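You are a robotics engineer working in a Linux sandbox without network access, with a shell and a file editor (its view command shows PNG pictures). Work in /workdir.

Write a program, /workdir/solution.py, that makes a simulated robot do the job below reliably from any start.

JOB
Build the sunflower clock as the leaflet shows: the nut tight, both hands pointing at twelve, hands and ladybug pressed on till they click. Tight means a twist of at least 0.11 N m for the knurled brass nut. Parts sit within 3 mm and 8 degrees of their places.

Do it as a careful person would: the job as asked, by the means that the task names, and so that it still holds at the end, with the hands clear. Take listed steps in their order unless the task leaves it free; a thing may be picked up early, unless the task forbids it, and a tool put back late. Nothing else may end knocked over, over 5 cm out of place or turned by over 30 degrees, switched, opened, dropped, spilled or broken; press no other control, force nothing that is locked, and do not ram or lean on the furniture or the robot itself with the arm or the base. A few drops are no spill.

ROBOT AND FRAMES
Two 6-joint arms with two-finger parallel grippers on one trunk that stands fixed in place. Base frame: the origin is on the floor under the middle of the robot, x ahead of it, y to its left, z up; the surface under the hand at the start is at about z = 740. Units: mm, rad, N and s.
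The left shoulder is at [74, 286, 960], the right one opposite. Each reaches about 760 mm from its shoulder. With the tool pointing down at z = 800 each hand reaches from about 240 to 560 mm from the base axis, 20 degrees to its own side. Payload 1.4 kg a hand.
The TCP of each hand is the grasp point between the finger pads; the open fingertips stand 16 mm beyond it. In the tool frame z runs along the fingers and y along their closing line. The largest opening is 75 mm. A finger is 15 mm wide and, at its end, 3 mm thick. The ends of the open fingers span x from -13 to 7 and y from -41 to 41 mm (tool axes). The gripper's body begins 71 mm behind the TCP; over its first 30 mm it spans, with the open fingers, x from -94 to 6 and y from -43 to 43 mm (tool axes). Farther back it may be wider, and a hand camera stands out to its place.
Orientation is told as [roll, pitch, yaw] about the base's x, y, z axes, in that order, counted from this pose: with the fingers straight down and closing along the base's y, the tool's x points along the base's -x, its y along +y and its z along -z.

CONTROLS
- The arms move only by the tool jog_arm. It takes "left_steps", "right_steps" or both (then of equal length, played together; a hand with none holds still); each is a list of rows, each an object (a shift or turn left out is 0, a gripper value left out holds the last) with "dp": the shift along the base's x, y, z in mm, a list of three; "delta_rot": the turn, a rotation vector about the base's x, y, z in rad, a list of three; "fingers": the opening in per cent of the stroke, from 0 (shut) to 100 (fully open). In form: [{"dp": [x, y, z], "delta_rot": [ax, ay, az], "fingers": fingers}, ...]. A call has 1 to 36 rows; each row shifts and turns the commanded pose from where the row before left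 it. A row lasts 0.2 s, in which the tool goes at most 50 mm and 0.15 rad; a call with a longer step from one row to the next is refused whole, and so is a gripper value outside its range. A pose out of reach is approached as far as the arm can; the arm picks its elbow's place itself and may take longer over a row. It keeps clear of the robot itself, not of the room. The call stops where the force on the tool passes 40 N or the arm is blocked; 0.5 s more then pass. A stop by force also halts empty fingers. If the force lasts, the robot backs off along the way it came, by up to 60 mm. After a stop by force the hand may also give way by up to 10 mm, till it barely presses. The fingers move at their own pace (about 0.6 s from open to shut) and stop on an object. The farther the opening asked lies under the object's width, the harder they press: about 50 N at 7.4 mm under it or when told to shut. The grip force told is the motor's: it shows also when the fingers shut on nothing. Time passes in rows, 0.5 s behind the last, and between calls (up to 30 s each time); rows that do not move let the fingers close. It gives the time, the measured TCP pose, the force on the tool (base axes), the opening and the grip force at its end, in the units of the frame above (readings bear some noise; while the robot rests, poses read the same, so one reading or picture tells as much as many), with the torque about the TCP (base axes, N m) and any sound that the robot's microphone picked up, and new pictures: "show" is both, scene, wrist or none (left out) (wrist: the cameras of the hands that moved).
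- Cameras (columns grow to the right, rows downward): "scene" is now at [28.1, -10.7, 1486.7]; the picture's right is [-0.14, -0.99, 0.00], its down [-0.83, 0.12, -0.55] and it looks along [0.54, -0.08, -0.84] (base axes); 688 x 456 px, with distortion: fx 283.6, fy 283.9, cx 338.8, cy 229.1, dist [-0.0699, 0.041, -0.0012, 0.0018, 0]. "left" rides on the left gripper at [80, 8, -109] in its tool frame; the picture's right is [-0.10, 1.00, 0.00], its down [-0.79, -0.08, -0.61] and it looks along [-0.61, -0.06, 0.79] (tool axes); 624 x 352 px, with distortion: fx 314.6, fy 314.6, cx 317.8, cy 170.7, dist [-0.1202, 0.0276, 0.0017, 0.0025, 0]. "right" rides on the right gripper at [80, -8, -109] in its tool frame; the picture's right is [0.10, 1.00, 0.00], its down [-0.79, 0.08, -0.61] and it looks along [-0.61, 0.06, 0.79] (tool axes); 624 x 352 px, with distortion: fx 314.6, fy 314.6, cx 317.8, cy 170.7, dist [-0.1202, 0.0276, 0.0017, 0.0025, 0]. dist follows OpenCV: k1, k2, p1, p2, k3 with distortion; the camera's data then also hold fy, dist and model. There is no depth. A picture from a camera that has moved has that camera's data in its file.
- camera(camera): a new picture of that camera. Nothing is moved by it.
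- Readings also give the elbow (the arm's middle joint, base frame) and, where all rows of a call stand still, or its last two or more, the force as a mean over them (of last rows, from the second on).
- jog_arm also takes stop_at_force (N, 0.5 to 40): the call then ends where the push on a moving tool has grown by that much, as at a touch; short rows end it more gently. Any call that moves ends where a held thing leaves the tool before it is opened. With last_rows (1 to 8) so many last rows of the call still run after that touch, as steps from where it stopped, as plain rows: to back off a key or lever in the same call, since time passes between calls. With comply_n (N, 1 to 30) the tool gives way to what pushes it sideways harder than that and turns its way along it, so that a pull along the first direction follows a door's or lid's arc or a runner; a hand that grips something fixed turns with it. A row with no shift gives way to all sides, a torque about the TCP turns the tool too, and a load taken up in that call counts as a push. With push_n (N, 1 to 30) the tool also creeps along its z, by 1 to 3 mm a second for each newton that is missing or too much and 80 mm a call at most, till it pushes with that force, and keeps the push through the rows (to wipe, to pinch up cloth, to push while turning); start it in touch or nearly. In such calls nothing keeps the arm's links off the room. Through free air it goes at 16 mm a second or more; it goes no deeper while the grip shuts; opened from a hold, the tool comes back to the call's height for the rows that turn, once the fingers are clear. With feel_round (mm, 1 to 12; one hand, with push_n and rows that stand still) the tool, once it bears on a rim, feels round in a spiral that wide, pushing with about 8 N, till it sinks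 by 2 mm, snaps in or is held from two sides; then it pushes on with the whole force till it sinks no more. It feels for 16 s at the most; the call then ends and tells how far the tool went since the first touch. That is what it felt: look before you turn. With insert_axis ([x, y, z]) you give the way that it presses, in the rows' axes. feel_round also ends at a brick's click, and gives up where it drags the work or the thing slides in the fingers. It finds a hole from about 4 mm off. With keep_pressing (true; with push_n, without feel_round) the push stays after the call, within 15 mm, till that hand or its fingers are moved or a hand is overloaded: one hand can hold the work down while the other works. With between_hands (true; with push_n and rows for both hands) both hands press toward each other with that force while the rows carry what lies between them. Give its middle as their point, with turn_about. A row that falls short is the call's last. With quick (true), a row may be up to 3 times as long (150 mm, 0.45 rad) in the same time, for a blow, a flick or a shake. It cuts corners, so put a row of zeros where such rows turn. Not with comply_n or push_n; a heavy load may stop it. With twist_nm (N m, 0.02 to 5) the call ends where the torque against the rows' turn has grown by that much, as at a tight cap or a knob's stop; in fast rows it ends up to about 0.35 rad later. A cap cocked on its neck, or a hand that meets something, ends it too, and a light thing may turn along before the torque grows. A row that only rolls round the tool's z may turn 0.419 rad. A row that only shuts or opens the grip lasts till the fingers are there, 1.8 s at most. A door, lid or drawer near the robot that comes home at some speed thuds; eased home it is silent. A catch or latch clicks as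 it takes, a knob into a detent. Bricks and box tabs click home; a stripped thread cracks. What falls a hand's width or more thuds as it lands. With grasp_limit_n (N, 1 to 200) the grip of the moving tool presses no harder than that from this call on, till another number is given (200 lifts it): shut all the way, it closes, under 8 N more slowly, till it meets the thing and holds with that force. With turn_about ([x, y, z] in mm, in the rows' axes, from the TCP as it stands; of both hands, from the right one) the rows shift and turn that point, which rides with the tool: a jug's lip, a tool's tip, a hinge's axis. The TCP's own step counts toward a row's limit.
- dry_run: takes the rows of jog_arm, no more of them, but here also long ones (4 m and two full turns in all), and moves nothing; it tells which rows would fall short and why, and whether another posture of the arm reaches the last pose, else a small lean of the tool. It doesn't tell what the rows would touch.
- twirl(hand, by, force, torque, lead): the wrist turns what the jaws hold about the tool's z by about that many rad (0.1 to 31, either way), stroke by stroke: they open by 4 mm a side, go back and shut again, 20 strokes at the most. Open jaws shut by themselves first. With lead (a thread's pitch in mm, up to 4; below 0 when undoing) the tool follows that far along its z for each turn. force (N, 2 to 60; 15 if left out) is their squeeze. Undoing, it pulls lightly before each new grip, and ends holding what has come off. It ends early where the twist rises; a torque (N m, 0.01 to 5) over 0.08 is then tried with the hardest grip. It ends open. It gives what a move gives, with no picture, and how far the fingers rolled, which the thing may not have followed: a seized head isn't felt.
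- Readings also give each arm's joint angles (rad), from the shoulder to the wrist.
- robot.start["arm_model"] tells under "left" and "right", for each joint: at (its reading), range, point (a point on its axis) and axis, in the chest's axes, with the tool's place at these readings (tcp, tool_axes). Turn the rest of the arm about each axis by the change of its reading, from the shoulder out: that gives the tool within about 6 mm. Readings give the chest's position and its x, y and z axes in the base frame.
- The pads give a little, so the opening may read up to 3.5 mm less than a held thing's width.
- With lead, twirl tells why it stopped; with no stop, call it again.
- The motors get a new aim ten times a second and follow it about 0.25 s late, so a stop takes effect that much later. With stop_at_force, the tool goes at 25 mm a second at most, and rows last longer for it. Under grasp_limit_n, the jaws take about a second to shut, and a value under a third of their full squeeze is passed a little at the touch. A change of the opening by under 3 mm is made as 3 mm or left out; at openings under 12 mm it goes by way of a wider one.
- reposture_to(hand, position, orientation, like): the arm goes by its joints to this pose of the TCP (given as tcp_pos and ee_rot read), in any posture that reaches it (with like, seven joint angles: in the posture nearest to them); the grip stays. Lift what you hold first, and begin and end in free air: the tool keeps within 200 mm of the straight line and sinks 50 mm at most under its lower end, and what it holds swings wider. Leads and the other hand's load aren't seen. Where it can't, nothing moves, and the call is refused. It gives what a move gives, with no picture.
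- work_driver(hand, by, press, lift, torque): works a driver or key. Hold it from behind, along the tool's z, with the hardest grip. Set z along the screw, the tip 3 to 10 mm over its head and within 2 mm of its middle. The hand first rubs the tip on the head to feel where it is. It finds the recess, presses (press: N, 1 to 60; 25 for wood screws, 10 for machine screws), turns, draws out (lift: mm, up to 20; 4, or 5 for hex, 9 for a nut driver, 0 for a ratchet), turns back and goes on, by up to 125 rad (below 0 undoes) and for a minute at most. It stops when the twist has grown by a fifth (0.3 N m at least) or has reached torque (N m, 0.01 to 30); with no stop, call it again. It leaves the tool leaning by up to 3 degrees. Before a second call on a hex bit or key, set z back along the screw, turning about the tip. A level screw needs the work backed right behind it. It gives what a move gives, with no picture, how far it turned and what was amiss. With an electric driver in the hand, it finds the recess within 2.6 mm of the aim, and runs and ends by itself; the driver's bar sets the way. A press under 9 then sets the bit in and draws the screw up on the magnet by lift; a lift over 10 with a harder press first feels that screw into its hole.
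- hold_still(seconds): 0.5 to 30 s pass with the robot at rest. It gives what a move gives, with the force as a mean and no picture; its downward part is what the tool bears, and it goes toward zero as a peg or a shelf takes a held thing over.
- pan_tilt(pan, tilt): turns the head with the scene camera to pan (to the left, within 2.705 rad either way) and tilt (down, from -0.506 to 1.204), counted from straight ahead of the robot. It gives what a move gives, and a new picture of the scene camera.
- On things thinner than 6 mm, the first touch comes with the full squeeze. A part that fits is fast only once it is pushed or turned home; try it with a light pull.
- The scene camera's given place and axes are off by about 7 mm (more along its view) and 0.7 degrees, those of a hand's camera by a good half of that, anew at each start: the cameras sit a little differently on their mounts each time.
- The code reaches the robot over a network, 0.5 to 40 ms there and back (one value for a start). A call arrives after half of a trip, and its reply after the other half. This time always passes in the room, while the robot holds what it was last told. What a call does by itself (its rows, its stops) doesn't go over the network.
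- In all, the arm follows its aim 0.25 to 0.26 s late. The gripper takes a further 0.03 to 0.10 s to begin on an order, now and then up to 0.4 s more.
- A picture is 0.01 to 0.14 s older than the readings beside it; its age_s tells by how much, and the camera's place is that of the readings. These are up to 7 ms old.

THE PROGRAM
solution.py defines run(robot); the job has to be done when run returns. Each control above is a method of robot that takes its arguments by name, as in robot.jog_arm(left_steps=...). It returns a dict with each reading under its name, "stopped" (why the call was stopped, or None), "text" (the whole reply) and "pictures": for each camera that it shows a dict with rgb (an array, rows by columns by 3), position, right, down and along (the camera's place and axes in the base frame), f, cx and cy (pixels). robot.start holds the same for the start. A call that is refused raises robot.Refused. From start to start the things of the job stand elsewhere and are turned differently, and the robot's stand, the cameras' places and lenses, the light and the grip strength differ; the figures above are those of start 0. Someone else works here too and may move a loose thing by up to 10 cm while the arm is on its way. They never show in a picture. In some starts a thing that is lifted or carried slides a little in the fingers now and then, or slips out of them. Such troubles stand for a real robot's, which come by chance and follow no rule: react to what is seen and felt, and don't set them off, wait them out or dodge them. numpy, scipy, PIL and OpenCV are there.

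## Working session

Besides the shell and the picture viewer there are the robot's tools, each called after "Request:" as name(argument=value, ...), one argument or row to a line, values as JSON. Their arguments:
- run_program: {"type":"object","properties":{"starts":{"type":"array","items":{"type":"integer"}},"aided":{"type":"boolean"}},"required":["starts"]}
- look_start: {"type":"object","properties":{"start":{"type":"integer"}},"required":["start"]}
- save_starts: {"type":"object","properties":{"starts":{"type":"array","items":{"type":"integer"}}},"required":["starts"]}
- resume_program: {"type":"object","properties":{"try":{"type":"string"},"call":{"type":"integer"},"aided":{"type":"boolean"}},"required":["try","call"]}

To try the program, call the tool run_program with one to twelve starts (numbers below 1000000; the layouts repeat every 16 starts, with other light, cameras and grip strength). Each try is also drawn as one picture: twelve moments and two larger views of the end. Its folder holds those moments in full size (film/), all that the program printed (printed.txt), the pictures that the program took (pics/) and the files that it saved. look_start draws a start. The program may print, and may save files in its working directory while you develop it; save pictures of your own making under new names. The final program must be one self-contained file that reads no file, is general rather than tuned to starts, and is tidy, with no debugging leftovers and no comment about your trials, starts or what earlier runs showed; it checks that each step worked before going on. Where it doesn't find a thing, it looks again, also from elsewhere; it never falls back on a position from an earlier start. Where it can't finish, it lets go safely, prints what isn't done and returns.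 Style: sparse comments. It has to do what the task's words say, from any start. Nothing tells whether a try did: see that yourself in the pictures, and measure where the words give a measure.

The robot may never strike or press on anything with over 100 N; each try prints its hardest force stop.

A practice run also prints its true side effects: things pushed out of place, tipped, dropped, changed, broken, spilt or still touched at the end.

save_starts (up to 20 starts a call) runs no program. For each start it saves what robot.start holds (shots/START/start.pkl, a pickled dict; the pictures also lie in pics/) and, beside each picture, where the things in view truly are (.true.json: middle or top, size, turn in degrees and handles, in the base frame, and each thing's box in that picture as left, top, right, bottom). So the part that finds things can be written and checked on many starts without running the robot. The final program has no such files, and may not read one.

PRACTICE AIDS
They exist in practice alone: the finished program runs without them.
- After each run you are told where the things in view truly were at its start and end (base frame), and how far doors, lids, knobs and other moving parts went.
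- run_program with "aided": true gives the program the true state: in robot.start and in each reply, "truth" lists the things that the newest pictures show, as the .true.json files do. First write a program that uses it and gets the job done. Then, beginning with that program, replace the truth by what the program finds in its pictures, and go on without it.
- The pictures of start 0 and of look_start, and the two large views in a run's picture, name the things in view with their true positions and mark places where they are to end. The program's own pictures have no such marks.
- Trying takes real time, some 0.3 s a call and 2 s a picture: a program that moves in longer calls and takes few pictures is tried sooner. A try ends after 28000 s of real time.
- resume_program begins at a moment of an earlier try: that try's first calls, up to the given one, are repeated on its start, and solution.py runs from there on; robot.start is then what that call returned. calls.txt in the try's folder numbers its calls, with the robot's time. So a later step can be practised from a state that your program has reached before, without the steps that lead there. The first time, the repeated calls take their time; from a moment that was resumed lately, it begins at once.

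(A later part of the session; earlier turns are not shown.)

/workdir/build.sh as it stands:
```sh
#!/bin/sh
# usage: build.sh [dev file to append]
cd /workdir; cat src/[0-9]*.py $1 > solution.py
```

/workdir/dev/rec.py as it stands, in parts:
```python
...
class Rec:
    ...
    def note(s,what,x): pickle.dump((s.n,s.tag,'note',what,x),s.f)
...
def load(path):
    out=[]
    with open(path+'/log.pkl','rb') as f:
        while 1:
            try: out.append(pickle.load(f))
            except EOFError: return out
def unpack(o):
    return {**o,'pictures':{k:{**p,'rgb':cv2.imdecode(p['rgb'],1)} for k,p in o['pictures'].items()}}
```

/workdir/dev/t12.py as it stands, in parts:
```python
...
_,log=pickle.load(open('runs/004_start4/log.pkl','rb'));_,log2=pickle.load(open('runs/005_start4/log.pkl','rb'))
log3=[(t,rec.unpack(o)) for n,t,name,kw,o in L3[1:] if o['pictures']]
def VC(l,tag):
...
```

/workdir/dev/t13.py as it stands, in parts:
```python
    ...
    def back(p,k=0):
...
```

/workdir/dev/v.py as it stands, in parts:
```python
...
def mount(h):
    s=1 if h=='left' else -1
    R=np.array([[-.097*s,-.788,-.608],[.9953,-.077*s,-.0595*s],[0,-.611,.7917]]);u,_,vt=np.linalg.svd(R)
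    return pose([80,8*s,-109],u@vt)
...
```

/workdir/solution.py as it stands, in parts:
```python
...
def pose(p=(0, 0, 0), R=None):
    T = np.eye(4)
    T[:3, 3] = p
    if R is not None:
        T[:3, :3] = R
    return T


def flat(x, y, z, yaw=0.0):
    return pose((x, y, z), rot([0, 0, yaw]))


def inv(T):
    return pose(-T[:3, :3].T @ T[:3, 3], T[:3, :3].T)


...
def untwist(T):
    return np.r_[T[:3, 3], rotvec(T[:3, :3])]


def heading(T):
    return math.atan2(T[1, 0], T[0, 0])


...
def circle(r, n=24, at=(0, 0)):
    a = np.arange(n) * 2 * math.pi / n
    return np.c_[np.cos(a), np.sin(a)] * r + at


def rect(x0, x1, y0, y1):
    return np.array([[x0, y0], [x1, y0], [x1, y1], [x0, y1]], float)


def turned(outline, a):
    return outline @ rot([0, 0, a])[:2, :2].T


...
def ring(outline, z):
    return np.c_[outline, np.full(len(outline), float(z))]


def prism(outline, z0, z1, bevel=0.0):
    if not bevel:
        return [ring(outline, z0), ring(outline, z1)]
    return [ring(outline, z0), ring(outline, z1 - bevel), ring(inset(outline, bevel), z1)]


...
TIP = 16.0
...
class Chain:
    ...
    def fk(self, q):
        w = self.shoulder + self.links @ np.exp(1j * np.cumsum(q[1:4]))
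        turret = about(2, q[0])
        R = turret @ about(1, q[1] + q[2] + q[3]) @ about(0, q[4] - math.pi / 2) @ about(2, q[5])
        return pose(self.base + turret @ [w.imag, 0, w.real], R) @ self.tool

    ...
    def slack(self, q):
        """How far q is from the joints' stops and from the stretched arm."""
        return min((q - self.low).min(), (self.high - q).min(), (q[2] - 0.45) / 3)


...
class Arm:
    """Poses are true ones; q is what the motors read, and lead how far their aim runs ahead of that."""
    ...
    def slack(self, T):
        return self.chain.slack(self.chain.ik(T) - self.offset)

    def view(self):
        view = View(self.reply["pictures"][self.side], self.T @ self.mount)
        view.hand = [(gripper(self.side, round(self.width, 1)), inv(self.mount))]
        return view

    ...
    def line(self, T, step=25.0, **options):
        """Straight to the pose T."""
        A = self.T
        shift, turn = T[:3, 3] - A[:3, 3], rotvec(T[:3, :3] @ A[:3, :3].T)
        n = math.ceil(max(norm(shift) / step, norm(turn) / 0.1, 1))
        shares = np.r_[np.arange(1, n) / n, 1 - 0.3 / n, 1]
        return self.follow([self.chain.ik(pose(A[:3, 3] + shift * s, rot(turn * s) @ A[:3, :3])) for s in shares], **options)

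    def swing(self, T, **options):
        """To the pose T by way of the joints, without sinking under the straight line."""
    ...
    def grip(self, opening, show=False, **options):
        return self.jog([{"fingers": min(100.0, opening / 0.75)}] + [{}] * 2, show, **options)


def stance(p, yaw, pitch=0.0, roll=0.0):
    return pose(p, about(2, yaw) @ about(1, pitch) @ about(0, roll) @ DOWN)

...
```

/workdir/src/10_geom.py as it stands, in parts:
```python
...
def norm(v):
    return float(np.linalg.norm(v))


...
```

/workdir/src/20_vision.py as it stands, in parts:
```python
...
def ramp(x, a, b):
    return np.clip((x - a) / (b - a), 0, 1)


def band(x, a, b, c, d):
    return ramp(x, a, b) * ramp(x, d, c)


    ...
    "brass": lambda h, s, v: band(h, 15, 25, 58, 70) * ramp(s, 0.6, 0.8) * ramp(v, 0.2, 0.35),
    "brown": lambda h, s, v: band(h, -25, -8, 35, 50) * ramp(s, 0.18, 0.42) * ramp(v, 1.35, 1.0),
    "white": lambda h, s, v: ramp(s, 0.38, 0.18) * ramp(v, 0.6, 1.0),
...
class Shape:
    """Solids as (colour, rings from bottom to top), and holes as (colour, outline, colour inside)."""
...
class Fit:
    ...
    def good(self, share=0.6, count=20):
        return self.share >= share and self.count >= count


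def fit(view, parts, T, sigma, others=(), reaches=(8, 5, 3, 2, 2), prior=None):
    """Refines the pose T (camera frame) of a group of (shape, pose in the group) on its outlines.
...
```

View /workdir/view/b.png

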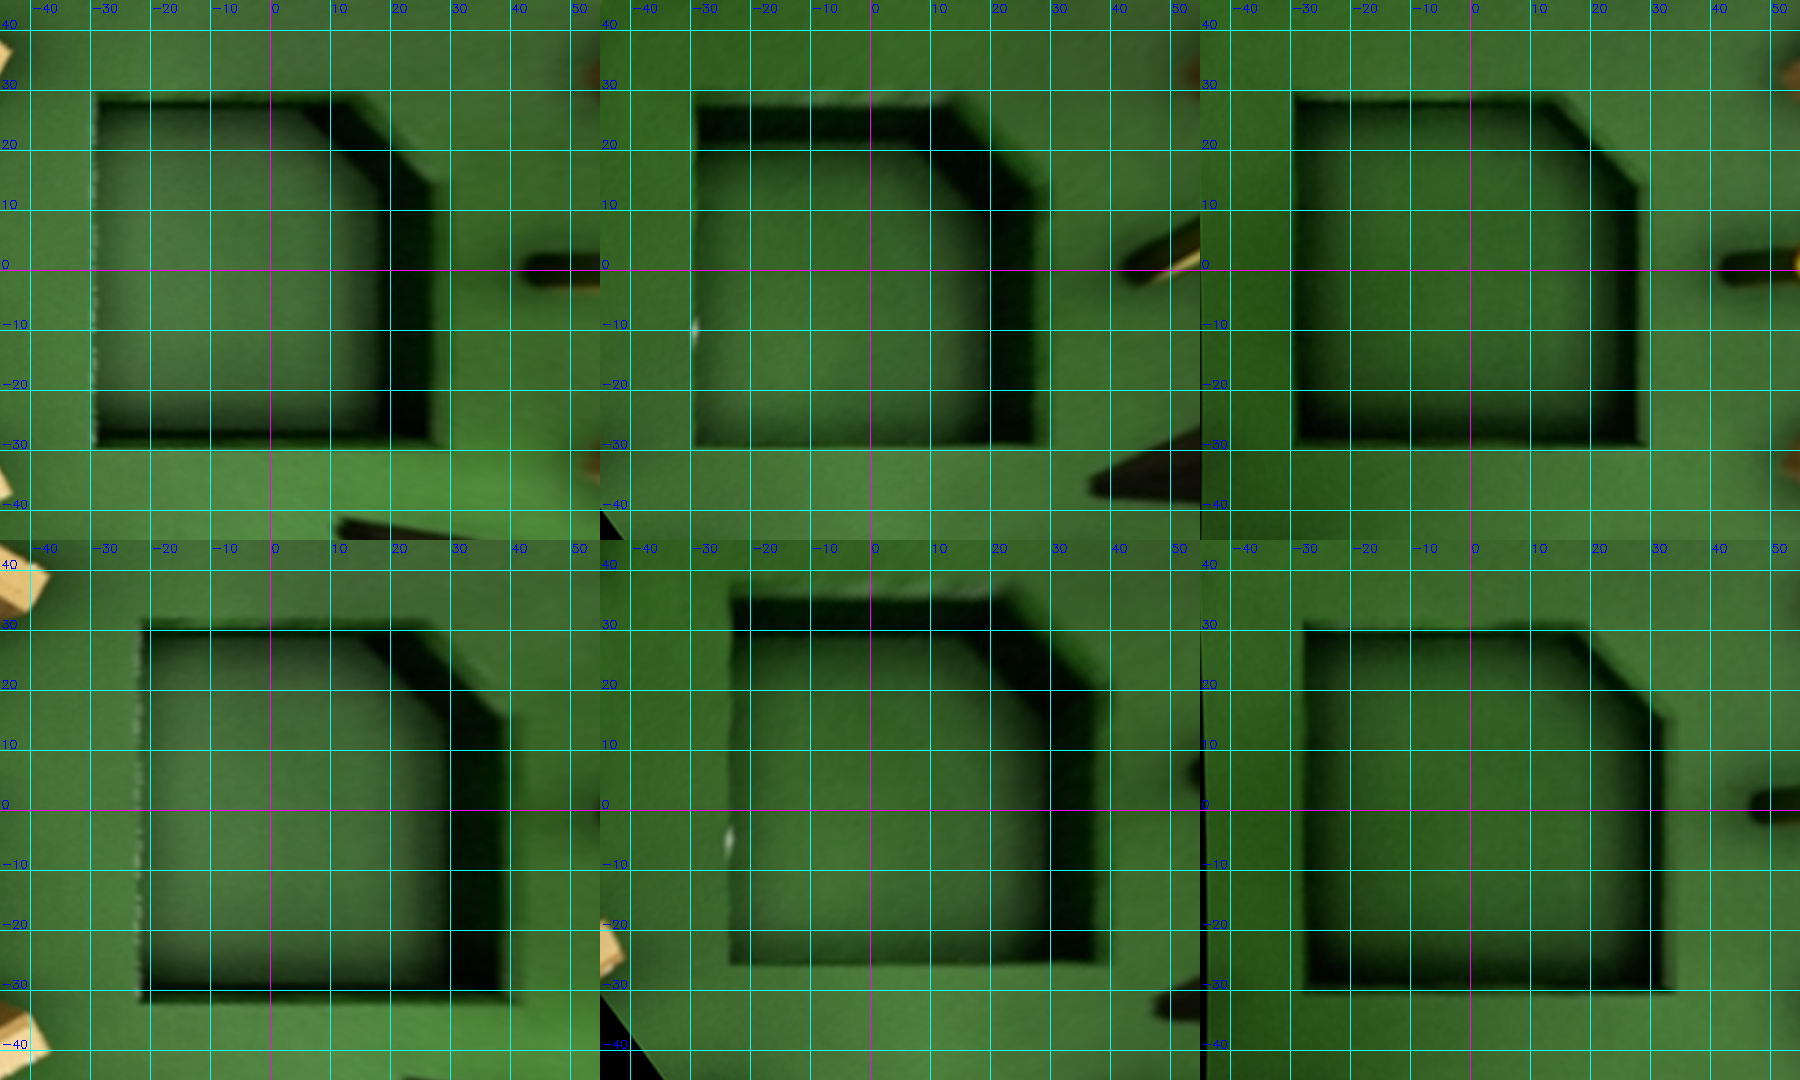

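```bash
cd /workdir; python - <<'EOF'
s=open('src/20_vision.py').read()
s=s.replace('''    "brown": lambda''','''    "pin": lambda h, s, v: band(h, 10, 20, 60, 76) * ramp(s, 0.4, 0.65),
    "brown": lambda''')
open('src/20_vision.py','w').write(s)
EOF
cat > src/30_parts.py <<'EOF'


# ---------------------------------------------------------------- the kit
# Each part's origin is on its underside, under its hole; x points to twelve or to its tip.

DECK, PEG_TOP, PEG_RING, BUG_PIN = 16.0, 27.0, 68.0, -172.0
RAIL, DIAL_STAND = 18.0, 24.0


def mirrored(half):
    half = np.array(half, float)
    return np.vstack([half * [1, -1], half[::-1]])


def keyed(half, cut):
    return np.array([[-half, -half], [half, -half], [half, half - cut], [half - cut, half], [-half, half]])


def rod(radius, z0, z1, bevel=0.0, x=0.0, n=16):
    return prism(circle(radius, n, (x, 0)), z0, z1, bevel)


def back_shape():
    boards = [circle(86.2, 48), rect(-183.4, -80, -10.4, 10.4), rect(-155.4, -134.6, -29.3, 29.3)]
    pegs = [turned(rect(-7, 7, -3, 3) + [PEG_RING, 0], k * math.pi / 6) for k in range(12)]
    pegs += [rect(-4.1, 4.1, -4.1, 4.1) + [-145, y] for y in (19, -19)]
    return Shape([("green", prism(b, 0, DECK, 0.4)) for b in boards]
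                 + [("wood", prism(p, DECK, PEG_TOP, 0.9)) for p in pegs]
                 + [("pin", rod(2.6, DECK, 37, 0.6, 44, 10)), ("pin", rod(3, DECK, 23.5, 0.6, BUG_PIN, 12))])


def movement_shape():
    return Shape([("black", prism(keyed(28.2, 14.1), 0, 22, 1)), ("pin", rod(5.05, 22, 46.9, 0.8)),
                  ("white", rod(3.2, 46.9, 56.4, 0.4)), ("pin", rod(1.7, 56.4, 63.5, 0.6, n=10))])


def petal_shape(colour):
    half = [(-11.9, 7.9), (5, 11.8), (16.7, 15.6), (26.4, 16.5), (37.1, 13.4), (47.5, 7), (54.4, 1.6)]
    return Shape([(colour, prism(mirrored(half), 0, 13.8, 1.8))],
                 [(colour, ring(rect(-7.25, 7.25, -3.2, 3.2), 13.8), "hole")])


def leaf_shape():
    half = [(-10.1, 8), (3.9, 11.5), (17.7, 17), (28, 18.1), (39.7, 14.5), (50.9, 7.5), (58.2, 1.7)]
    return Shape([("leaf", prism(mirrored(half), 0, 14, 1.8))],
                 [("leaf", ring(rect(-4.35, 4.35, -4.35, 4.35), 14), "hole")])


def dial_shape():
    return Shape([("brown", rod(78.2, 0, 5, 0.5, n=48)), ("brown", rod(20.5, 5, 14.7, n=24))],
                 [("brown", ring(circle(5.5, 16), 14.7), "hole")])


def nut_shape():
    return Shape([("brass", rod(12.85, 0, 8.5, 0.5, n=24))], [("brass", ring(circle(5.1, 16), 8.5), "hole")], 1.2)


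def hand_shape(colour, hub, hole, blade):
    return Shape([(colour, rod(hub, 0, 8.5, n=24)), (colour, prism(mirrored(blade), 0, 1.5))],
                 [(colour, ring(circle(hole, 12), 8.5), "hole")], 1.2)


def ladybug_shape():
    dome = [ring(circle(10.6 * math.cos(a)), 7.8 + 8.6 * math.sin(a)) for a in (0, 0.35, 0.7, 1.05, 1.35)]
    head = [ring(circle(4.4 * math.cos(a), 12, (9.8, 0)), 5 + 4.4 * math.sin(a)) for a in (-1.2, -0.6, 0, 0.6, 1.2)]
    return Shape([("red", [ring(circle(10.6), 0)] + dome), ("black", head)], step=1.2)


def rack_shape():
    rails = [prism(rect(x - 2.7, x + 2.7, -58.5, 58.5), 7.7, RAIL) for x in (0, 33.3)]
    return Shape([("wood", p) for p in [prism(rect(-19.5, 78.3, -60.7, 60.7), 0, 7.7)] + rails])


SHAPES = {
    "back": back_shape(), "movement": movement_shape(), "orange petal": petal_shape("orange"),
    "yellow petal": petal_shape("yellow"), "leaf": leaf_shape(), "dial": dial_shape(), "nut": nut_shape(),
    "hour hand": hand_shape("white", 7.9, 2.95, [(7, 2.65), (29, 5.4), (43, 0.95)]),
    "minute hand": hand_shape("red", 7.6, 1.7, [(7, 2.5), (45.2, 3.65), (66.5, 0.7)]),
    "ladybug": ladybug_shape(), "rack": rack_shape(),
}


def petal_seat(hour):
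    return flat(0, 0, 0, -hour * math.pi / 6) @ flat(PEG_RING, 0, DECK)


# The leaflet's steps: each kind with its seats on the back.
SEATS = {
    "movement": [flat(0, 0, 8)],
    "orange petal": [petal_seat(h) for h in range(12) if h % 3 == 0],
    "yellow petal": [petal_seat(h) for h in range(12) if h % 3],
    "leaf": [flat(-145, 19 * s, DECK, s * math.pi / 2) for s in (1, -1)],
    "dial": [flat(0, 0, 30)],
    "nut": [flat(0, 0, 45)],
    "hour hand": [flat(0, 0, 55)],
    "minute hand": [flat(0, 0, 64.5)],
    "ladybug": [flat(BUG_PIN, 0, DECK)],
}
EOF
cat > dev/e2.py <<'EOF'

import sys,time;sys.path.insert(0,'/workdir/dev');from rec import Rec
np.set_printoptions(precision=2,suppress=True,linewidth=170)
DEG=np.array([1,1,1,57.3,57.3,57.3]);I4=np.eye(4)
def level(T,z): return flat(T[0,3],T[1,3],z,heading(T))
def truth(reply):
    out=[]
    for t in reply['truth']:
        n=t['name'];c=t['centre'];y=math.radians(t['yaw'])
        k=[k for k in ('back','movement','orange petal','yellow petal','leaf','dial') if k in n][0]
        if k=='back': T=flat(c[0],c[1],740,y+math.pi/2)@flat(48.5,0,0)
        elif k in('movement','dial'): T=flat(c[0],c[1],740+24*(k=='dial'),y+math.pi/2)
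        else: T=flat(c[0],c[1],740,y)@flat(-24 if k=='leaf' else -21.5,0,0)
        out.append((k,T))
    return out
def aimed(arm,tgt,yaw,pitch,dist,roll=0,off=0.15):
    T=stance([0,0,0],yaw,pitch,roll);a=np.arctan2(0.61,0.79)-off
    T[:3,3]=np.array(tgt)-T[:3,:3]@np.array([-np.sin(a),0,np.cos(a)])*dist-T[:3,:3]@arm.mount[:3,3];return T
def calibrate(arm,B):
    obs=[];c=B[:3,3];az=math.atan2(*(c-arm.chain.base)[1::-1])
    for yaw,pitch,dist in((0,-.3,290),(-.9,-.2,260),(0,0.1,230),(1.0,-.2,260),(0,-.55,260)):
        T=aimed(arm,c,az+yaw,pitch,dist)
        if arm.slack(T)<.02: print('skip');continue
        arm.swing(T,show=True);v=arm.view()
        f=fit(v,[(SHAPES['back'],I4)],inv(v.T)@B,[20,20,20,.1,.1,.1],v.hand,reaches=(30,20,14,10,8,5,3,2,2))
        print('%.2f %d'%(f.share,f.count),untwist(inv(B)@v.T@f.T)*DEG)
        if not f.good(): continue
        obs.append((arm.joints-arm.offset,arm.mount@f.T))
        sig=np.r_[[.03]*6,10,10,.1]
        def res(x): return np.r_[np.concatenate([untwist(inv(B0@flat(x[6],x[7],0,x[8]))@arm.chain.fk(q+x[:6])@T)/[1.5,1.5,.8,.004,.004,.004] for q,T in obs]),x/sig]
        if len(obs)==1: B0=B
        r=least_squares(res,np.zeros(9),x_scale=sig);arm.offset=r.x[:6];B=B0@flat(r.x[6],r.x[7],0,r.x[8])
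    print(arm.offset*1e3,r.x[6:],r.cost);return B
def grasp(x,z,yaw,pitch):
    R=stance([0,0,0],yaw,pitch)[:3,:3]
    return pose(np.array([x,0,z+6*abs(math.sin(pitch))])-R@[0,0,TIP],R)
def up(T,h): return flat(0,0,h)@T
def see(arm,kind,T,z=740,reaches=(12,8,5,3,2,2),sig=[8,8,3,.01,.01,.2]):
    v=arm.view();f=fit(v,[(SHAPES[kind],I4)],inv(v.T)@T,sig,v.hand,reaches=reaches)
    print(' see %s %.2f %d'%(kind,f.share,f.count),untwist(inv(T)@v.T@f.T)*DEG,'z %.1f'%((v.T@f.T)[2,3]-z))
    return v.T@f.T
def inhand(arm,kind,H,others=()):
    v=arm.view();f=fit(v,[(SHAPES[kind],I4)],inv(arm.mount)@H,[2,2,2,.03,.03,.05],v.hand+list(others),reaches=(8,5,3,2,2))
    print(' hand %.2f %d'%(f.share,f.count),untwist(inv(H)@arm.mount@f.T)*DEG,'w',arm.width,'F',arm.force)
    return arm.mount@f.T
def pick(arm,kind,T,G,w,z=740,hs=(45,18,0)):
    arm.swing(up(T@G,90),opening=w+20)
    for h in hs:
        arm.line(up(T@G,h),show=True);T=see(arm,kind,T,z)
    print(' off',untwist(inv(T@G)@arm.T)*DEG)
    H=inv(arm.T)@T;arm.grip(w-12,show=True);H=inhand(arm,kind,H)
    arm.line(up(arm.T,70),show=True);return inhand(arm,kind,H)
def both(arm,kind,H,B,group,S,reaches=(8,5,3,2,2)):
    v=arm.view();t=time.time()
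    f=fit(v,group,inv(v.T)@B,[4,4,3,.015,.015,.02],v.hand+[(SHAPES[kind],inv(arm.mount)@H)],reaches=reaches)
    g=fit(v,[(SHAPES[kind],I4)],inv(arm.mount)@H,[1,1,1,.01,.01,.02],v.hand+[(s,f.T@a) for s,a in group],reaches=(5,3,2,2))
    E=untwist(inv(f.T@S)@g.T)
    print('  back %.2f %d'%(f.share,f.count),untwist(inv(B)@v.T@f.T)*DEG,'held %.2f'%g.share,untwist(inv(H)@arm.mount@g.T)*DEG,'ERR',E*DEG,'F',arm.force,'%.1fs'%(time.time()-t))
    return arm.mount@g.T,v.T@f.T,E
def run(robot):
    robot=Rec(robot);L=Arm(robot,'left');A=Arm(robot,'right');W=truth(robot.start)
    for k,T in W: print(k,T[:3,3],round(math.degrees(heading(T))))
    L.swing(stance([200,520,950],0.9))
    B=calibrate(A,flat(426,-45.3,740,math.radians(2)));group=[(SHAPES['back'],I4)]
    robot.tag='pick';kind='leaf';G=grasp(26,2.5,0,0);S=SEATS['leaf'][1]
    H=pick(A,kind,flat(357,-190,740,math.radians(-94))@flat(-24,0,0),G,36)
    robot.tag='place';A.swing(up(B@S@inv(H),70))
    for h in(35,15,15,15):
        A.line(up(B@S@inv(H),h),show=True);H,B,E=both(A,kind,H,B,group,S)
    for h in(10,5,0,-3):
        r=A.line(up(B@S@inv(H),h),step=2,show=True,free=False);print(A.reply['text'][:0],r);H,B,E=both(A,kind,H,B,group,S)
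    A.grip(46,show=True);see(A,kind,B@S,756);A.line(up(A.T,40),show=True);see(A,kind,B@S,756)
    print(A.reply['text'])
EOF
./build.sh dev/e2.py; python -c "exec(open('solution.py').read())"
```

```text
(no output)
```

Request:
run_program(
  starts=[4],
  aided=true,
)

```text
start 4: the program ran to its end; ended at 49 s after 23 calls; force stops 0; side effects: none; picture: runs/011_start4/film.png
truly, at the start (base frame, mm): green clock back middle [377.0, -47.0, 758.0], turned -88.0 degrees; black clock movement middle [440.0, -216.0, 772.0], turned -123.0 degrees; orange petal middle [254.0, 196.0, 747.0], turned -89.0 degrees; yellow petal middle [380.0, 326.0, 747.0], turned 63.0 degrees; yellow petal middle [483.0, 350.0, 747.0], turned -170.0 degrees; orange petal middle [287.0, 393.0, 747.0], turned -110.0 degrees; yellow petal middle [312.0, 303.0, 747.0], turned 101.0 degrees; yellow petal middle [324.0, 495.0, 747.0], turned 34.0 degrees; orange petal middle [389.0, 104.0, 747.0], turned 30.0 degrees; yellow petal middle [558.0, 475.0, 747.0], turned 78.0 degrees; orange petal middle [509.0, 241.0, 747.0], turned -131.0 degrees; yellow petal middle [364.0, 215.0, 747.0], turned 22.0 degrees; yellow petal middle [561.0, 154.0, 747.0], turned 20.0 degrees; brown clock dial middle [521.0, -382.0, 771.0], turned -91.0 degrees; green leaf middle [266.0, -247.0, 747.0], turned 80.0 degrees; green leaf middle [357.0, -190.0, 747.0], turned -94.0 degrees
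truly, at the end (base frame, mm): green clock back middle [377.0, -47.0, 758.0], turned -88.0 degrees; black clock movement middle [440.0, -216.0, 772.0], turned -123.0 degrees; orange petal middle [254.0, 196.0, 747.0], turned -89.0 degrees; yellow petal middle [380.0, 326.0, 747.0], turned 63.0 degrees; yellow petal middle [483.0, 350.0, 747.0], turned -170.0 degrees; orange petal middle [287.0, 393.0, 747.0], turned -110.0 degrees; yellow petal middle [312.0, 303.0, 747.0], turned 101.0 degrees; yellow petal middle [324.0, 495.0, 747.0], turned 34.0 degrees; orange petal middle [389.0, 104.0, 747.0], turned 30.0 degrees; yellow petal middle [658.0, 288.0, 747.0], turned 22.0 degrees; yellow petal middle [558.0, 475.0, 747.0], turned 78.0 degrees; orange petal middle [509.0, 241.0, 747.0], turned -131.0 degrees; yellow petal middle [364.0, 215.0, 747.0], turned 22.0 degrees; yellow petal middle [561.0, 154.0, 747.0], turned 20.0 degrees; brown clock dial middle [521.0, -382.0, 771.0], turned -91.0 degrees; green leaf middle [266.0, -247.0, 747.0], turned 80.0 degrees
 [-0.05 -0.72  0.55  0.   -0.05 -0.27] z -1.9
 off [-1.39  0.69 -0.06  0.08  0.29  0.29]
 hand 0.94 72 [-0.11  0.56  0.29  0.48 -0.    0.48] w 34.3 F [0.25 0.25 0.44]
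 hand 0.94 72 [ 0.1  -0.03 -0.51 -0.15 -0.41  0.16] w 34.3 F [ 0.5 -0.6 -0.8]
  back 0.83 185 [-1.1   1.9  -0.86  0.2   0.08  0.14] held 0.93 [-0.01  0.05 -0.07  0.12 -0.12 -0.03] ERR [ 3.61 -6.91 32.37 -0.15 -0.63  4.81] F [1.2 0.  1.3] 0.1s
  back 0.80 163 [-0.17  0.73 -0.    0.06 -0.06  0.04] held 0.83 [-0.    0.02 -0.09  0.08  0.02 -0.06] ERR [ 0.45 -6.67 14.19 -0.09 -0.26  5.06] F [ 0.5 -0.2  1.1] 0.1s
  back 0.77 162 [0.05 0.18 0.45 0.07 0.03 0.03] held 0.81 [ 0.08  0.04 -0.13  0.13 -0.04  0.  ] ERR [-0.33 -5.88 14.66  0.51  0.05  5.1 ] F [ 1.3  0.9 -0.9] 0.1s
  back 0.80 163 [-0.32  0.02 -0.39 -0.14  0.13  0.03] held 0.81 [-0.03  0.    0.02  0.07 -0.02 -0.  ] ERR [ 0.81 -6.42 14.77  0.2   0.14  4.83] F [-1.  -0.6 -1. ] 0.1s
 True
  back 0.77 160 [ 0.09  0.    0.05  0.03 -0.02 -0.03] held 0.80 [ 0.    0.04 -0.04  0.11  0.01 -0.04] ERR [-1.59 -4.56 12.15  0.29  0.13  5.  ] F [-0.3  0.7  1. ] 0.1s
 True
  back 0.79 166 [-0.18  0.    0.02  0.03 -0.16 -0.03] held 0.75 [ 0.01  0.   -0.02  0.01  0.01  0.01] ERR [-1.66 -4.79 11.68 -0.04  0.39  4.86] F [-0.6 -1.   4.7] 0.1s
 True
  back 0.78 164 [ 0.02  0.13 -0.22 -0.04  0.01  0.06] held 0.76 [ 0.04  0.03 -0.02  0.05  0.02 -0.02] ERR [-1.81 -4.59 11.52  0.02  0.46  4.87] F [-1.4 -3.8 11.1] 0.1s
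 True
  back 0.79 166 [-1.08  1.84 -0.4  -0.01  0.07  0.28] held 0.66 [ 0.27  0.03 -0.45 -0.03  0.26 -0.2 ] ERR [-1.86 -4.43 10.29 -0.2   1.12  4.7 ] F [-1.5 -4.4 11.1] 0.1s
 see leaf 0.09 6 [ 6.08  1.49 -0.06  0.01  0.    9.32] z -1.2
 see leaf 0.06 5 [ 1.53 -0.08 -0.11  0.    0.    0.46] z -1.3
t: 49.3
left_tcp_pos: [197.7, 520.1, 950.7]
left_ee_rot: [0.011, -0.007, 0.907]
left_contact_force: [0.7, -0.1, 0.2]
left_moment: [0.02, 0.0, 0.0]
left_width: 74.9
left_grip_force: 0.0
left_joint angles: [-0.99, 0.119, 0.0, 1.815, 1.201, 1.581, -0.084]
left_elbow: [88.1, 343.0, 1221.9]
right_tcp_pos: [280.4, -89.8, 825.1]
right_ee_rot: [-0.014, 0.01, -1.426]
right_contact_force: [-0.2, -1.0, -0.2]
right_moment: [0.04, -0.02, 0.03]
right_width: 46.5
right_grip_force: 0.1
right_joint angles: [0.625, 0.236, 0.0, 2.222, 0.691, 1.553, 2.051]
right_elbow: [126.0, -252.0, 1217.0]
right joints allow a turn about the tool's z of: [0.0, -4.363]
chest position: [0.1, -0.0, 960.0]
chest axes: [[1.0, 0.0, 0.0], [0.0, 1.0, 0.0], [0.0, 0.0, 1.0]]
head pan, tilt: [0.192, 1.11]
```

View /workdir/runs/011_start4/film.png

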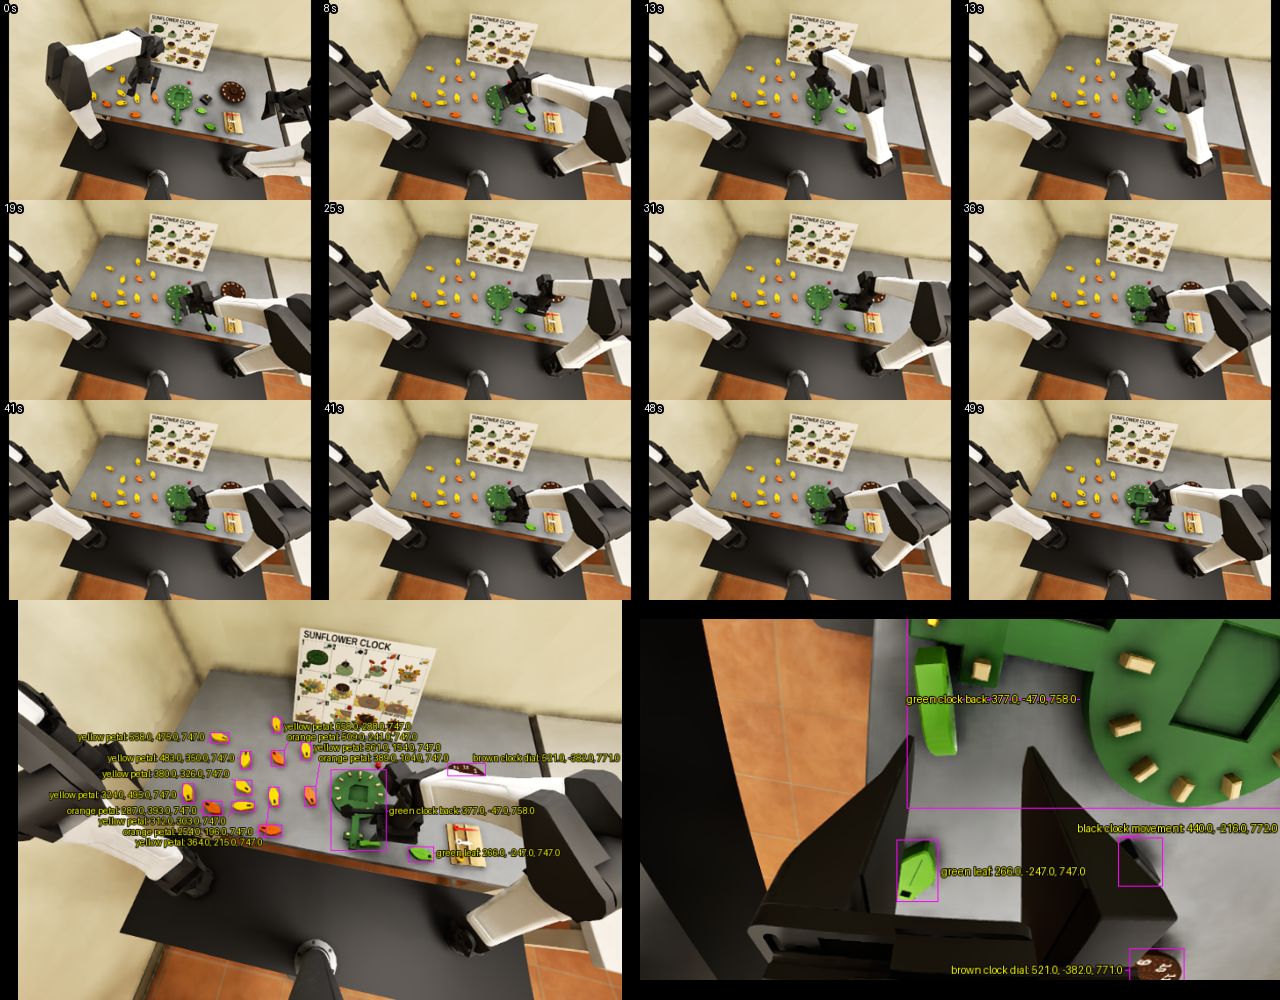

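```bash
cd /workdir; head -40 runs/011_start4/printed.txt | tail -24; ls runs/011_start4 runs/011_start4/pics; cat > dev/sh.py <<'EOF'
# sh.py run first last [step] [cols] [scale]: tile the pictures of calls
import sys,glob;sys.path.insert(0,'/workdir/dev');import rec,cv2,numpy as np
d=glob.glob('/workdir/runs/%03d_*'%int(sys.argv[1]))[0];L=rec.load(d)
spec=sys.argv[2];cols=int(sys.argv[3]) if len(sys.argv)>3 else 3;sc=float(sys.argv[4]) if len(sys.argv)>4 else 1
want=set()
for s in spec.split(','):
    a=list(map(int,s.split(':')));want|=set(range(a[0],a[1]+1,*a[2:])) if len(a)>1 else {a[0]}
ims=[]
for n,tag,name,kw,o in L:
    if name=='note' or n not in want: continue
    for k,p in rec.unpack(o)['pictures'].items():
        im=p['rgb'][:,:,::-1].copy()
        if k!='scene': im=cv2.rotate(im,1)
        if len(sys.argv)>5 and k!='scene': im=im[int(sys.argv[5]):,130:494]
        im=cv2.resize(im,None,fx=sc,fy=sc,interpolation=cv2.INTER_CUBIC if sc>1 else cv2.INTER_AREA)
        cv2.putText(im,'%d %s %s'%(n,k[0],tag),(4,16),0,.55,(0,255,255),2);ims.append(im)
h=max(i.shape[0] for i in ims);w=max(i.shape[1] for i in ims)
ims=[cv2.copyMakeBorder(i,0,h-i.shape[0],0,w-i.shape[1],0) for i in ims]
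while len(ims)%cols: ims.append(np.zeros_like(ims[0]))
cv2.imwrite('/workdir/view/s.png',np.vstack([np.hstack(ims[k:k+cols]) for k in range(0,len(ims),cols)]))
EOF
python dev/sh.py 11 8,10,11,14,17,21,22,23 3 0.9
```

```text
0.94 442 [ 2.03  0.67 -1.46 -1.24 -0.59  1.39]
0.86 343 [-0.3   0.53  2.    0.22  0.23  0.1 ]
0.92 364 [-3.99 -2.59 -0.22 -0.11  0.35  0.27]
0.96 505 [ 0.79 -0.18 -0.77 -0.01 -0.28  0.04]
0.88 389 [ 1.57  0.52 -0.03 -0.08 -0.28 -0.35]
[ -7.74  -1.34   1.69  -5.36 -18.88  21.02] [1.08 2.9  0.  ] 8.274437945460233
 see leaf 0.97 88 [-3.48 -0.05 -2.05  0.17 -0.04  0.45] z -2.0
 see leaf 0.92 79 [ 0.08  0.4  -0.38  0.07 -0.05  0.05] z -2.4
 see leaf 0.96 81 [-0.05 -0.72  0.55  0.   -0.05 -0.27] z -1.9
 off [-1.39  0.69 -0.06  0.08  0.29  0.29]
 hand 0.94 72 [-0.11  0.56  0.29  0.48 -0.    0.48] w 34.3 F [0.25 0.25 0.44]
 hand 0.94 72 [ 0.1  -0.03 -0.51 -0.15 -0.41  0.16] w 34.3 F [ 0.5 -0.6 -0.8]
  back 0.83 185 [-1.1   1.9  -0.86  0.2   0.08  0.14] held 0.93 [-0.01  0.05 -0.07  0.12 -0.12 -0.03] ERR [ 3.61 -6.91 32.37 -0.15 -0.63  4.81] F [1.2 0.  1.3] 0.1s
  back 0.80 163 [-0.17  0.73 -0.    0.06 -0.06  0.04] held 0.83 [-0.    0.02 -0.09  0.08  0.02 -0.06] ERR [ 0.45 -6.67 14.19 -0.09 -0.26  5.06] F [ 0.5 -0.2  1.1] 0.1s
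  back 0.77 162 [0.05 0.18 0.45 0.07 0.03 0.03] held 0.81 [ 0.08  0.04 -0.13  0.13 -0.04  0.  ] ERR [-0.33 -5.88 14.66  0.51  0.05  5.1 ] F [ 1.3  0.9 -0.9] 0.1s
  back 0.80 163 [-0.32  0.02 -0.39 -0.14  0.13  0.03] held 0.81 [-0.03  0.    0.02  0.07 -0.02 -0.  ] ERR [ 0.81 -6.42 14.77  0.2   0.14  4.83] F [-1.  -0.6 -1. ] 0.1s
 True
  back 0.77 160 [ 0.09  0.    0.05  0.03 -0.02 -0.03] held 0.80 [ 0.    0.04 -0.04  0.11  0.01 -0.04] ERR [-1.59 -4.56 12.15  0.29  0.13  5.  ] F [-0.3  0.7  1. ] 0.1s
 True
  back 0.79 166 [-0.18  0.    0.02  0.03 -0.16 -0.03] held 0.75 [ 0.01  0.   -0.02  0.01  0.01  0.01] ERR [-1.66 -4.79 11.68 -0.04  0.39  4.86] F [-0.6 -1.   4.7] 0.1s
 True
  back 0.78 164 [ 0.02  0.13 -0.22 -0.04  0.01  0.06] held 0.76 [ 0.04  0.03 -0.02  0.05  0.02 -0.02] ERR [-1.81 -4.59 11.52  0.02  0.46  4.87] F [-1.4 -3.8 11.1] 0.1s
 True
  back 0.79 166 [-1.08  1.84 -0.4  -0.01  0.07  0.28] held 0.66 [ 0.27  0.03 -0.45 -0.03  0.26 -0.2 ] ERR [-1.86 -4.43 10.29 -0.2   1.12  4.7 ] F [-1.5 -4.4 11.1] 0.1s
runs/011_start4:
calls.txt
film
film.png
log.pkl
pics
printed.txt
solution.py

runs/011_start4/pics:
000_left.json
000_left.png
000_right.json
000_right.png
000_scene.json
000_scene.png
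002_right.json
002_right.png
004_right.json
004_right.png
005_right.json
005_right.png
007_right.json
007_right.png
008_right.json
008_right.png
011_right.json
011_right.png
013_right.json
013_right.png
014_right.json
014_right.png
015_right.json
015_right.png
016_right.json
016_right.png
019_right.json
019_right.png
020_right.json
020_right.png
021_right.json
021_right.png
023_right.json
023_right.png
024_right.json
024_right.png
025_right.json
025_right.png
027_right.json
027_right.png
028_right.json
028_right.png
029_right.json
029_right.png
031_right.json
031_right.png
```

View /workdir/view/s.png

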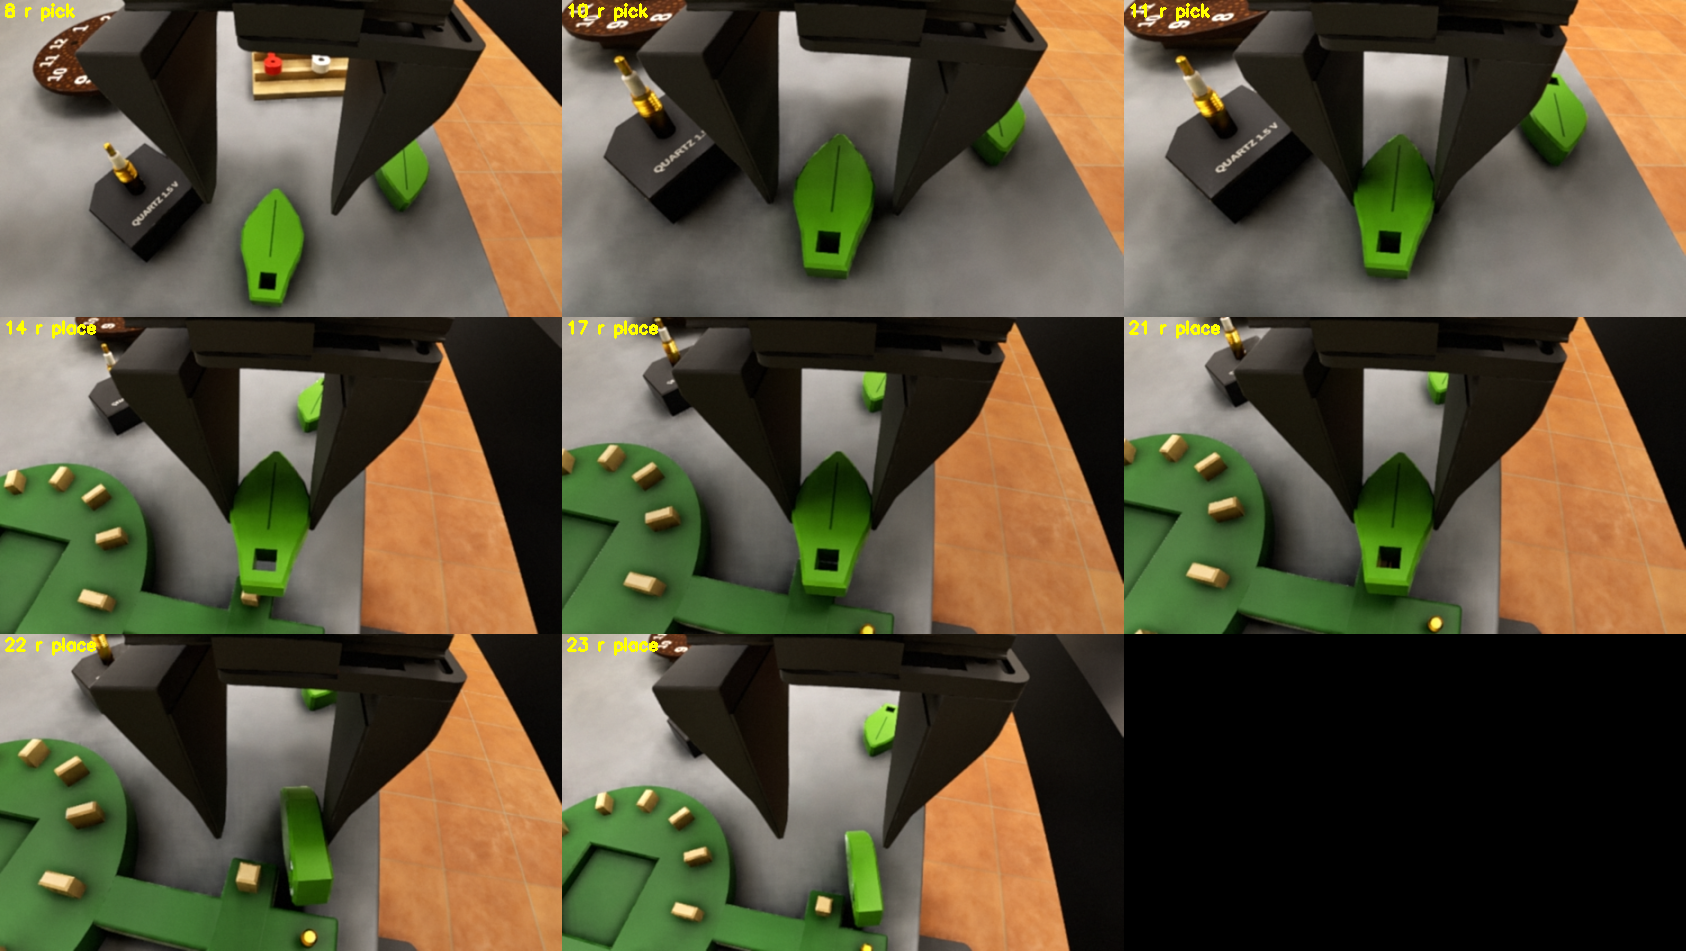

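```bash
cd /workdir; python - <<'EOF'
s=open('dev/e2.py').read()
s=s[:s.index('def run(robot)')]
open('dev/x.py','w').write(s+'''
def choose(arm,T,S,x,z,yaws,pitches=(0,-.2,-.35,-.5)):
    best=None
    for p in pitches:
        for y in yaws:
            G=grasp(x,z,y,p);s=min(arm.slack(up(P@G,h)) for P in(T,S) for h in(0,70))
            if best is None or min(s,.15)+.1*p>best[0]: best=(min(s,.15)+.1*p,y,p,s,G)
    print('choose',best[1:4]);return best[4]
def say(r,side='right'): print('   >',{k:v for k,v in r.items() if k not in('pictures','truth','text') and not any(w in k for w in('left' if side=='right' else 'right','chest','head','elbow','joint'))})
def servo(A,kind,H,B,group,S,h,tol=.5,n=5):
    for i in range(n):
        A.line(up(B@S@inv(H),h),step=10,show=True);H,B,E=both(A,kind,H,B,group,S)
        if norm(E[:2])<tol: break
    return H,B
def lower(A,kind,H,B,group,S,hs,**kw):
    for h in hs:
        A.line(up(B@S@inv(H),h),step=2,show=True,free=False,**kw);H,B,E=both(A,kind,H,B,group,S)
        if A.reply['stopped'] or 'sound' in A.reply['text']: say(A.reply)
    return H,B
def release(A,kind,B,S,w):
    A.grip(w,show=True);see(A,kind,B@S,(B@S)[2,3]);A.line(up(A.T,40),show=True);see(A,kind,B@S,(B@S)[2,3]);A.line(up(A.T,50))
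''')
EOF
cat dev/x.py > dev/e2.py; cat >> dev/e2.py <<'EOF'
def run(robot):
    robot=Rec(robot);L=Arm(robot,'left');A=Arm(robot,'right');W=truth(robot.start);rad=math.radians
    L.swing(stance([200,520,950],0.9))
    B=calibrate(A,flat(426,-45.3,740,math.radians(2)));group=[(SHAPES['back'],I4)]
    Q=np.arange(4)*math.pi/2;O=np.arange(12)*math.pi/6
    robot.tag=kind='movement';S=SEATS[kind][0];T=flat(440,-216,740,rad(-33));G=choose(A,T,B@S,0,10.5,Q)
    H=pick(A,kind,T,G,56);A.swing(up(B@S@inv(H),70))
    H,B=servo(A,kind,H,B,group,S,30,2);H,B=servo(A,kind,H,B,group,S,11);H,B=lower(A,kind,H,B,group,S,(4,-1));release(A,kind,B,S,68);group.append((SHAPES[kind],S))
    robot.tag=kind='leaf';S=SEATS[kind][1];T=flat(357,-190,740,rad(-94))@flat(-24,0,0);G=choose(A,T,B@S,26,2.5,Q[::2])
    T2=flat(266,-247,740,rad(80))@flat(-24,0,0);G=choose(A,T2,B@S,26,2.5,Q[::2]);T=T2
    H=pick(A,kind,T,G,36);A.swing(up(B@S@inv(H),70))
    H,B=servo(A,kind,H,B,group,S,30,2);H,B=servo(A,kind,H,B,group,S,14);H,B=lower(A,kind,H,B,group,S,(9,4,-1));release(A,kind,B,S,46);group.append((SHAPES[kind],S))
    robot.tag=kind='dial';S=SEATS[kind][0];T=flat(521,-382,764,rad(-1));G=choose(A,T,B@S,0,7,O)
    H=pick(A,kind,T,G,41,764);A.swing(up(B@S@inv(H),70))
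    H,B=servo(A,kind,H,B,group,S,48,1.5);H,B=servo(A,kind,H,B,group,S,29);H,B=lower(A,kind,H,B,group,S,(20,10,5,-1));release(A,kind,B,S,56);group.append((SHAPES[kind],S))
    robot.tag=kind='nut';S=SEATS[kind][0];R=flat(315,-351,740,rad(-85));T=R@flat(0,-44,18);y=math.atan2(*(T[:3,3]-A.chain.base)[1::-1]);T=flat(*T[:3,3],0)
    G=grasp(0,1.5,0,0);S=S@flat(0,0,0,.6)
    H=pick(A,kind,T,G,26,758);A.swing(up(B@S@inv(H),70))
    H,B=servo(A,kind,H,B,group,S,32,1);H,B=servo(A,kind,H,B,group,S,13);H,B=lower(A,kind,H,B,group,S,(9,6))
    robot.note('state',(A.offset,H,B,group and 0))
EOF
./build.sh dev/e2.py
```

```text
(no output)
```

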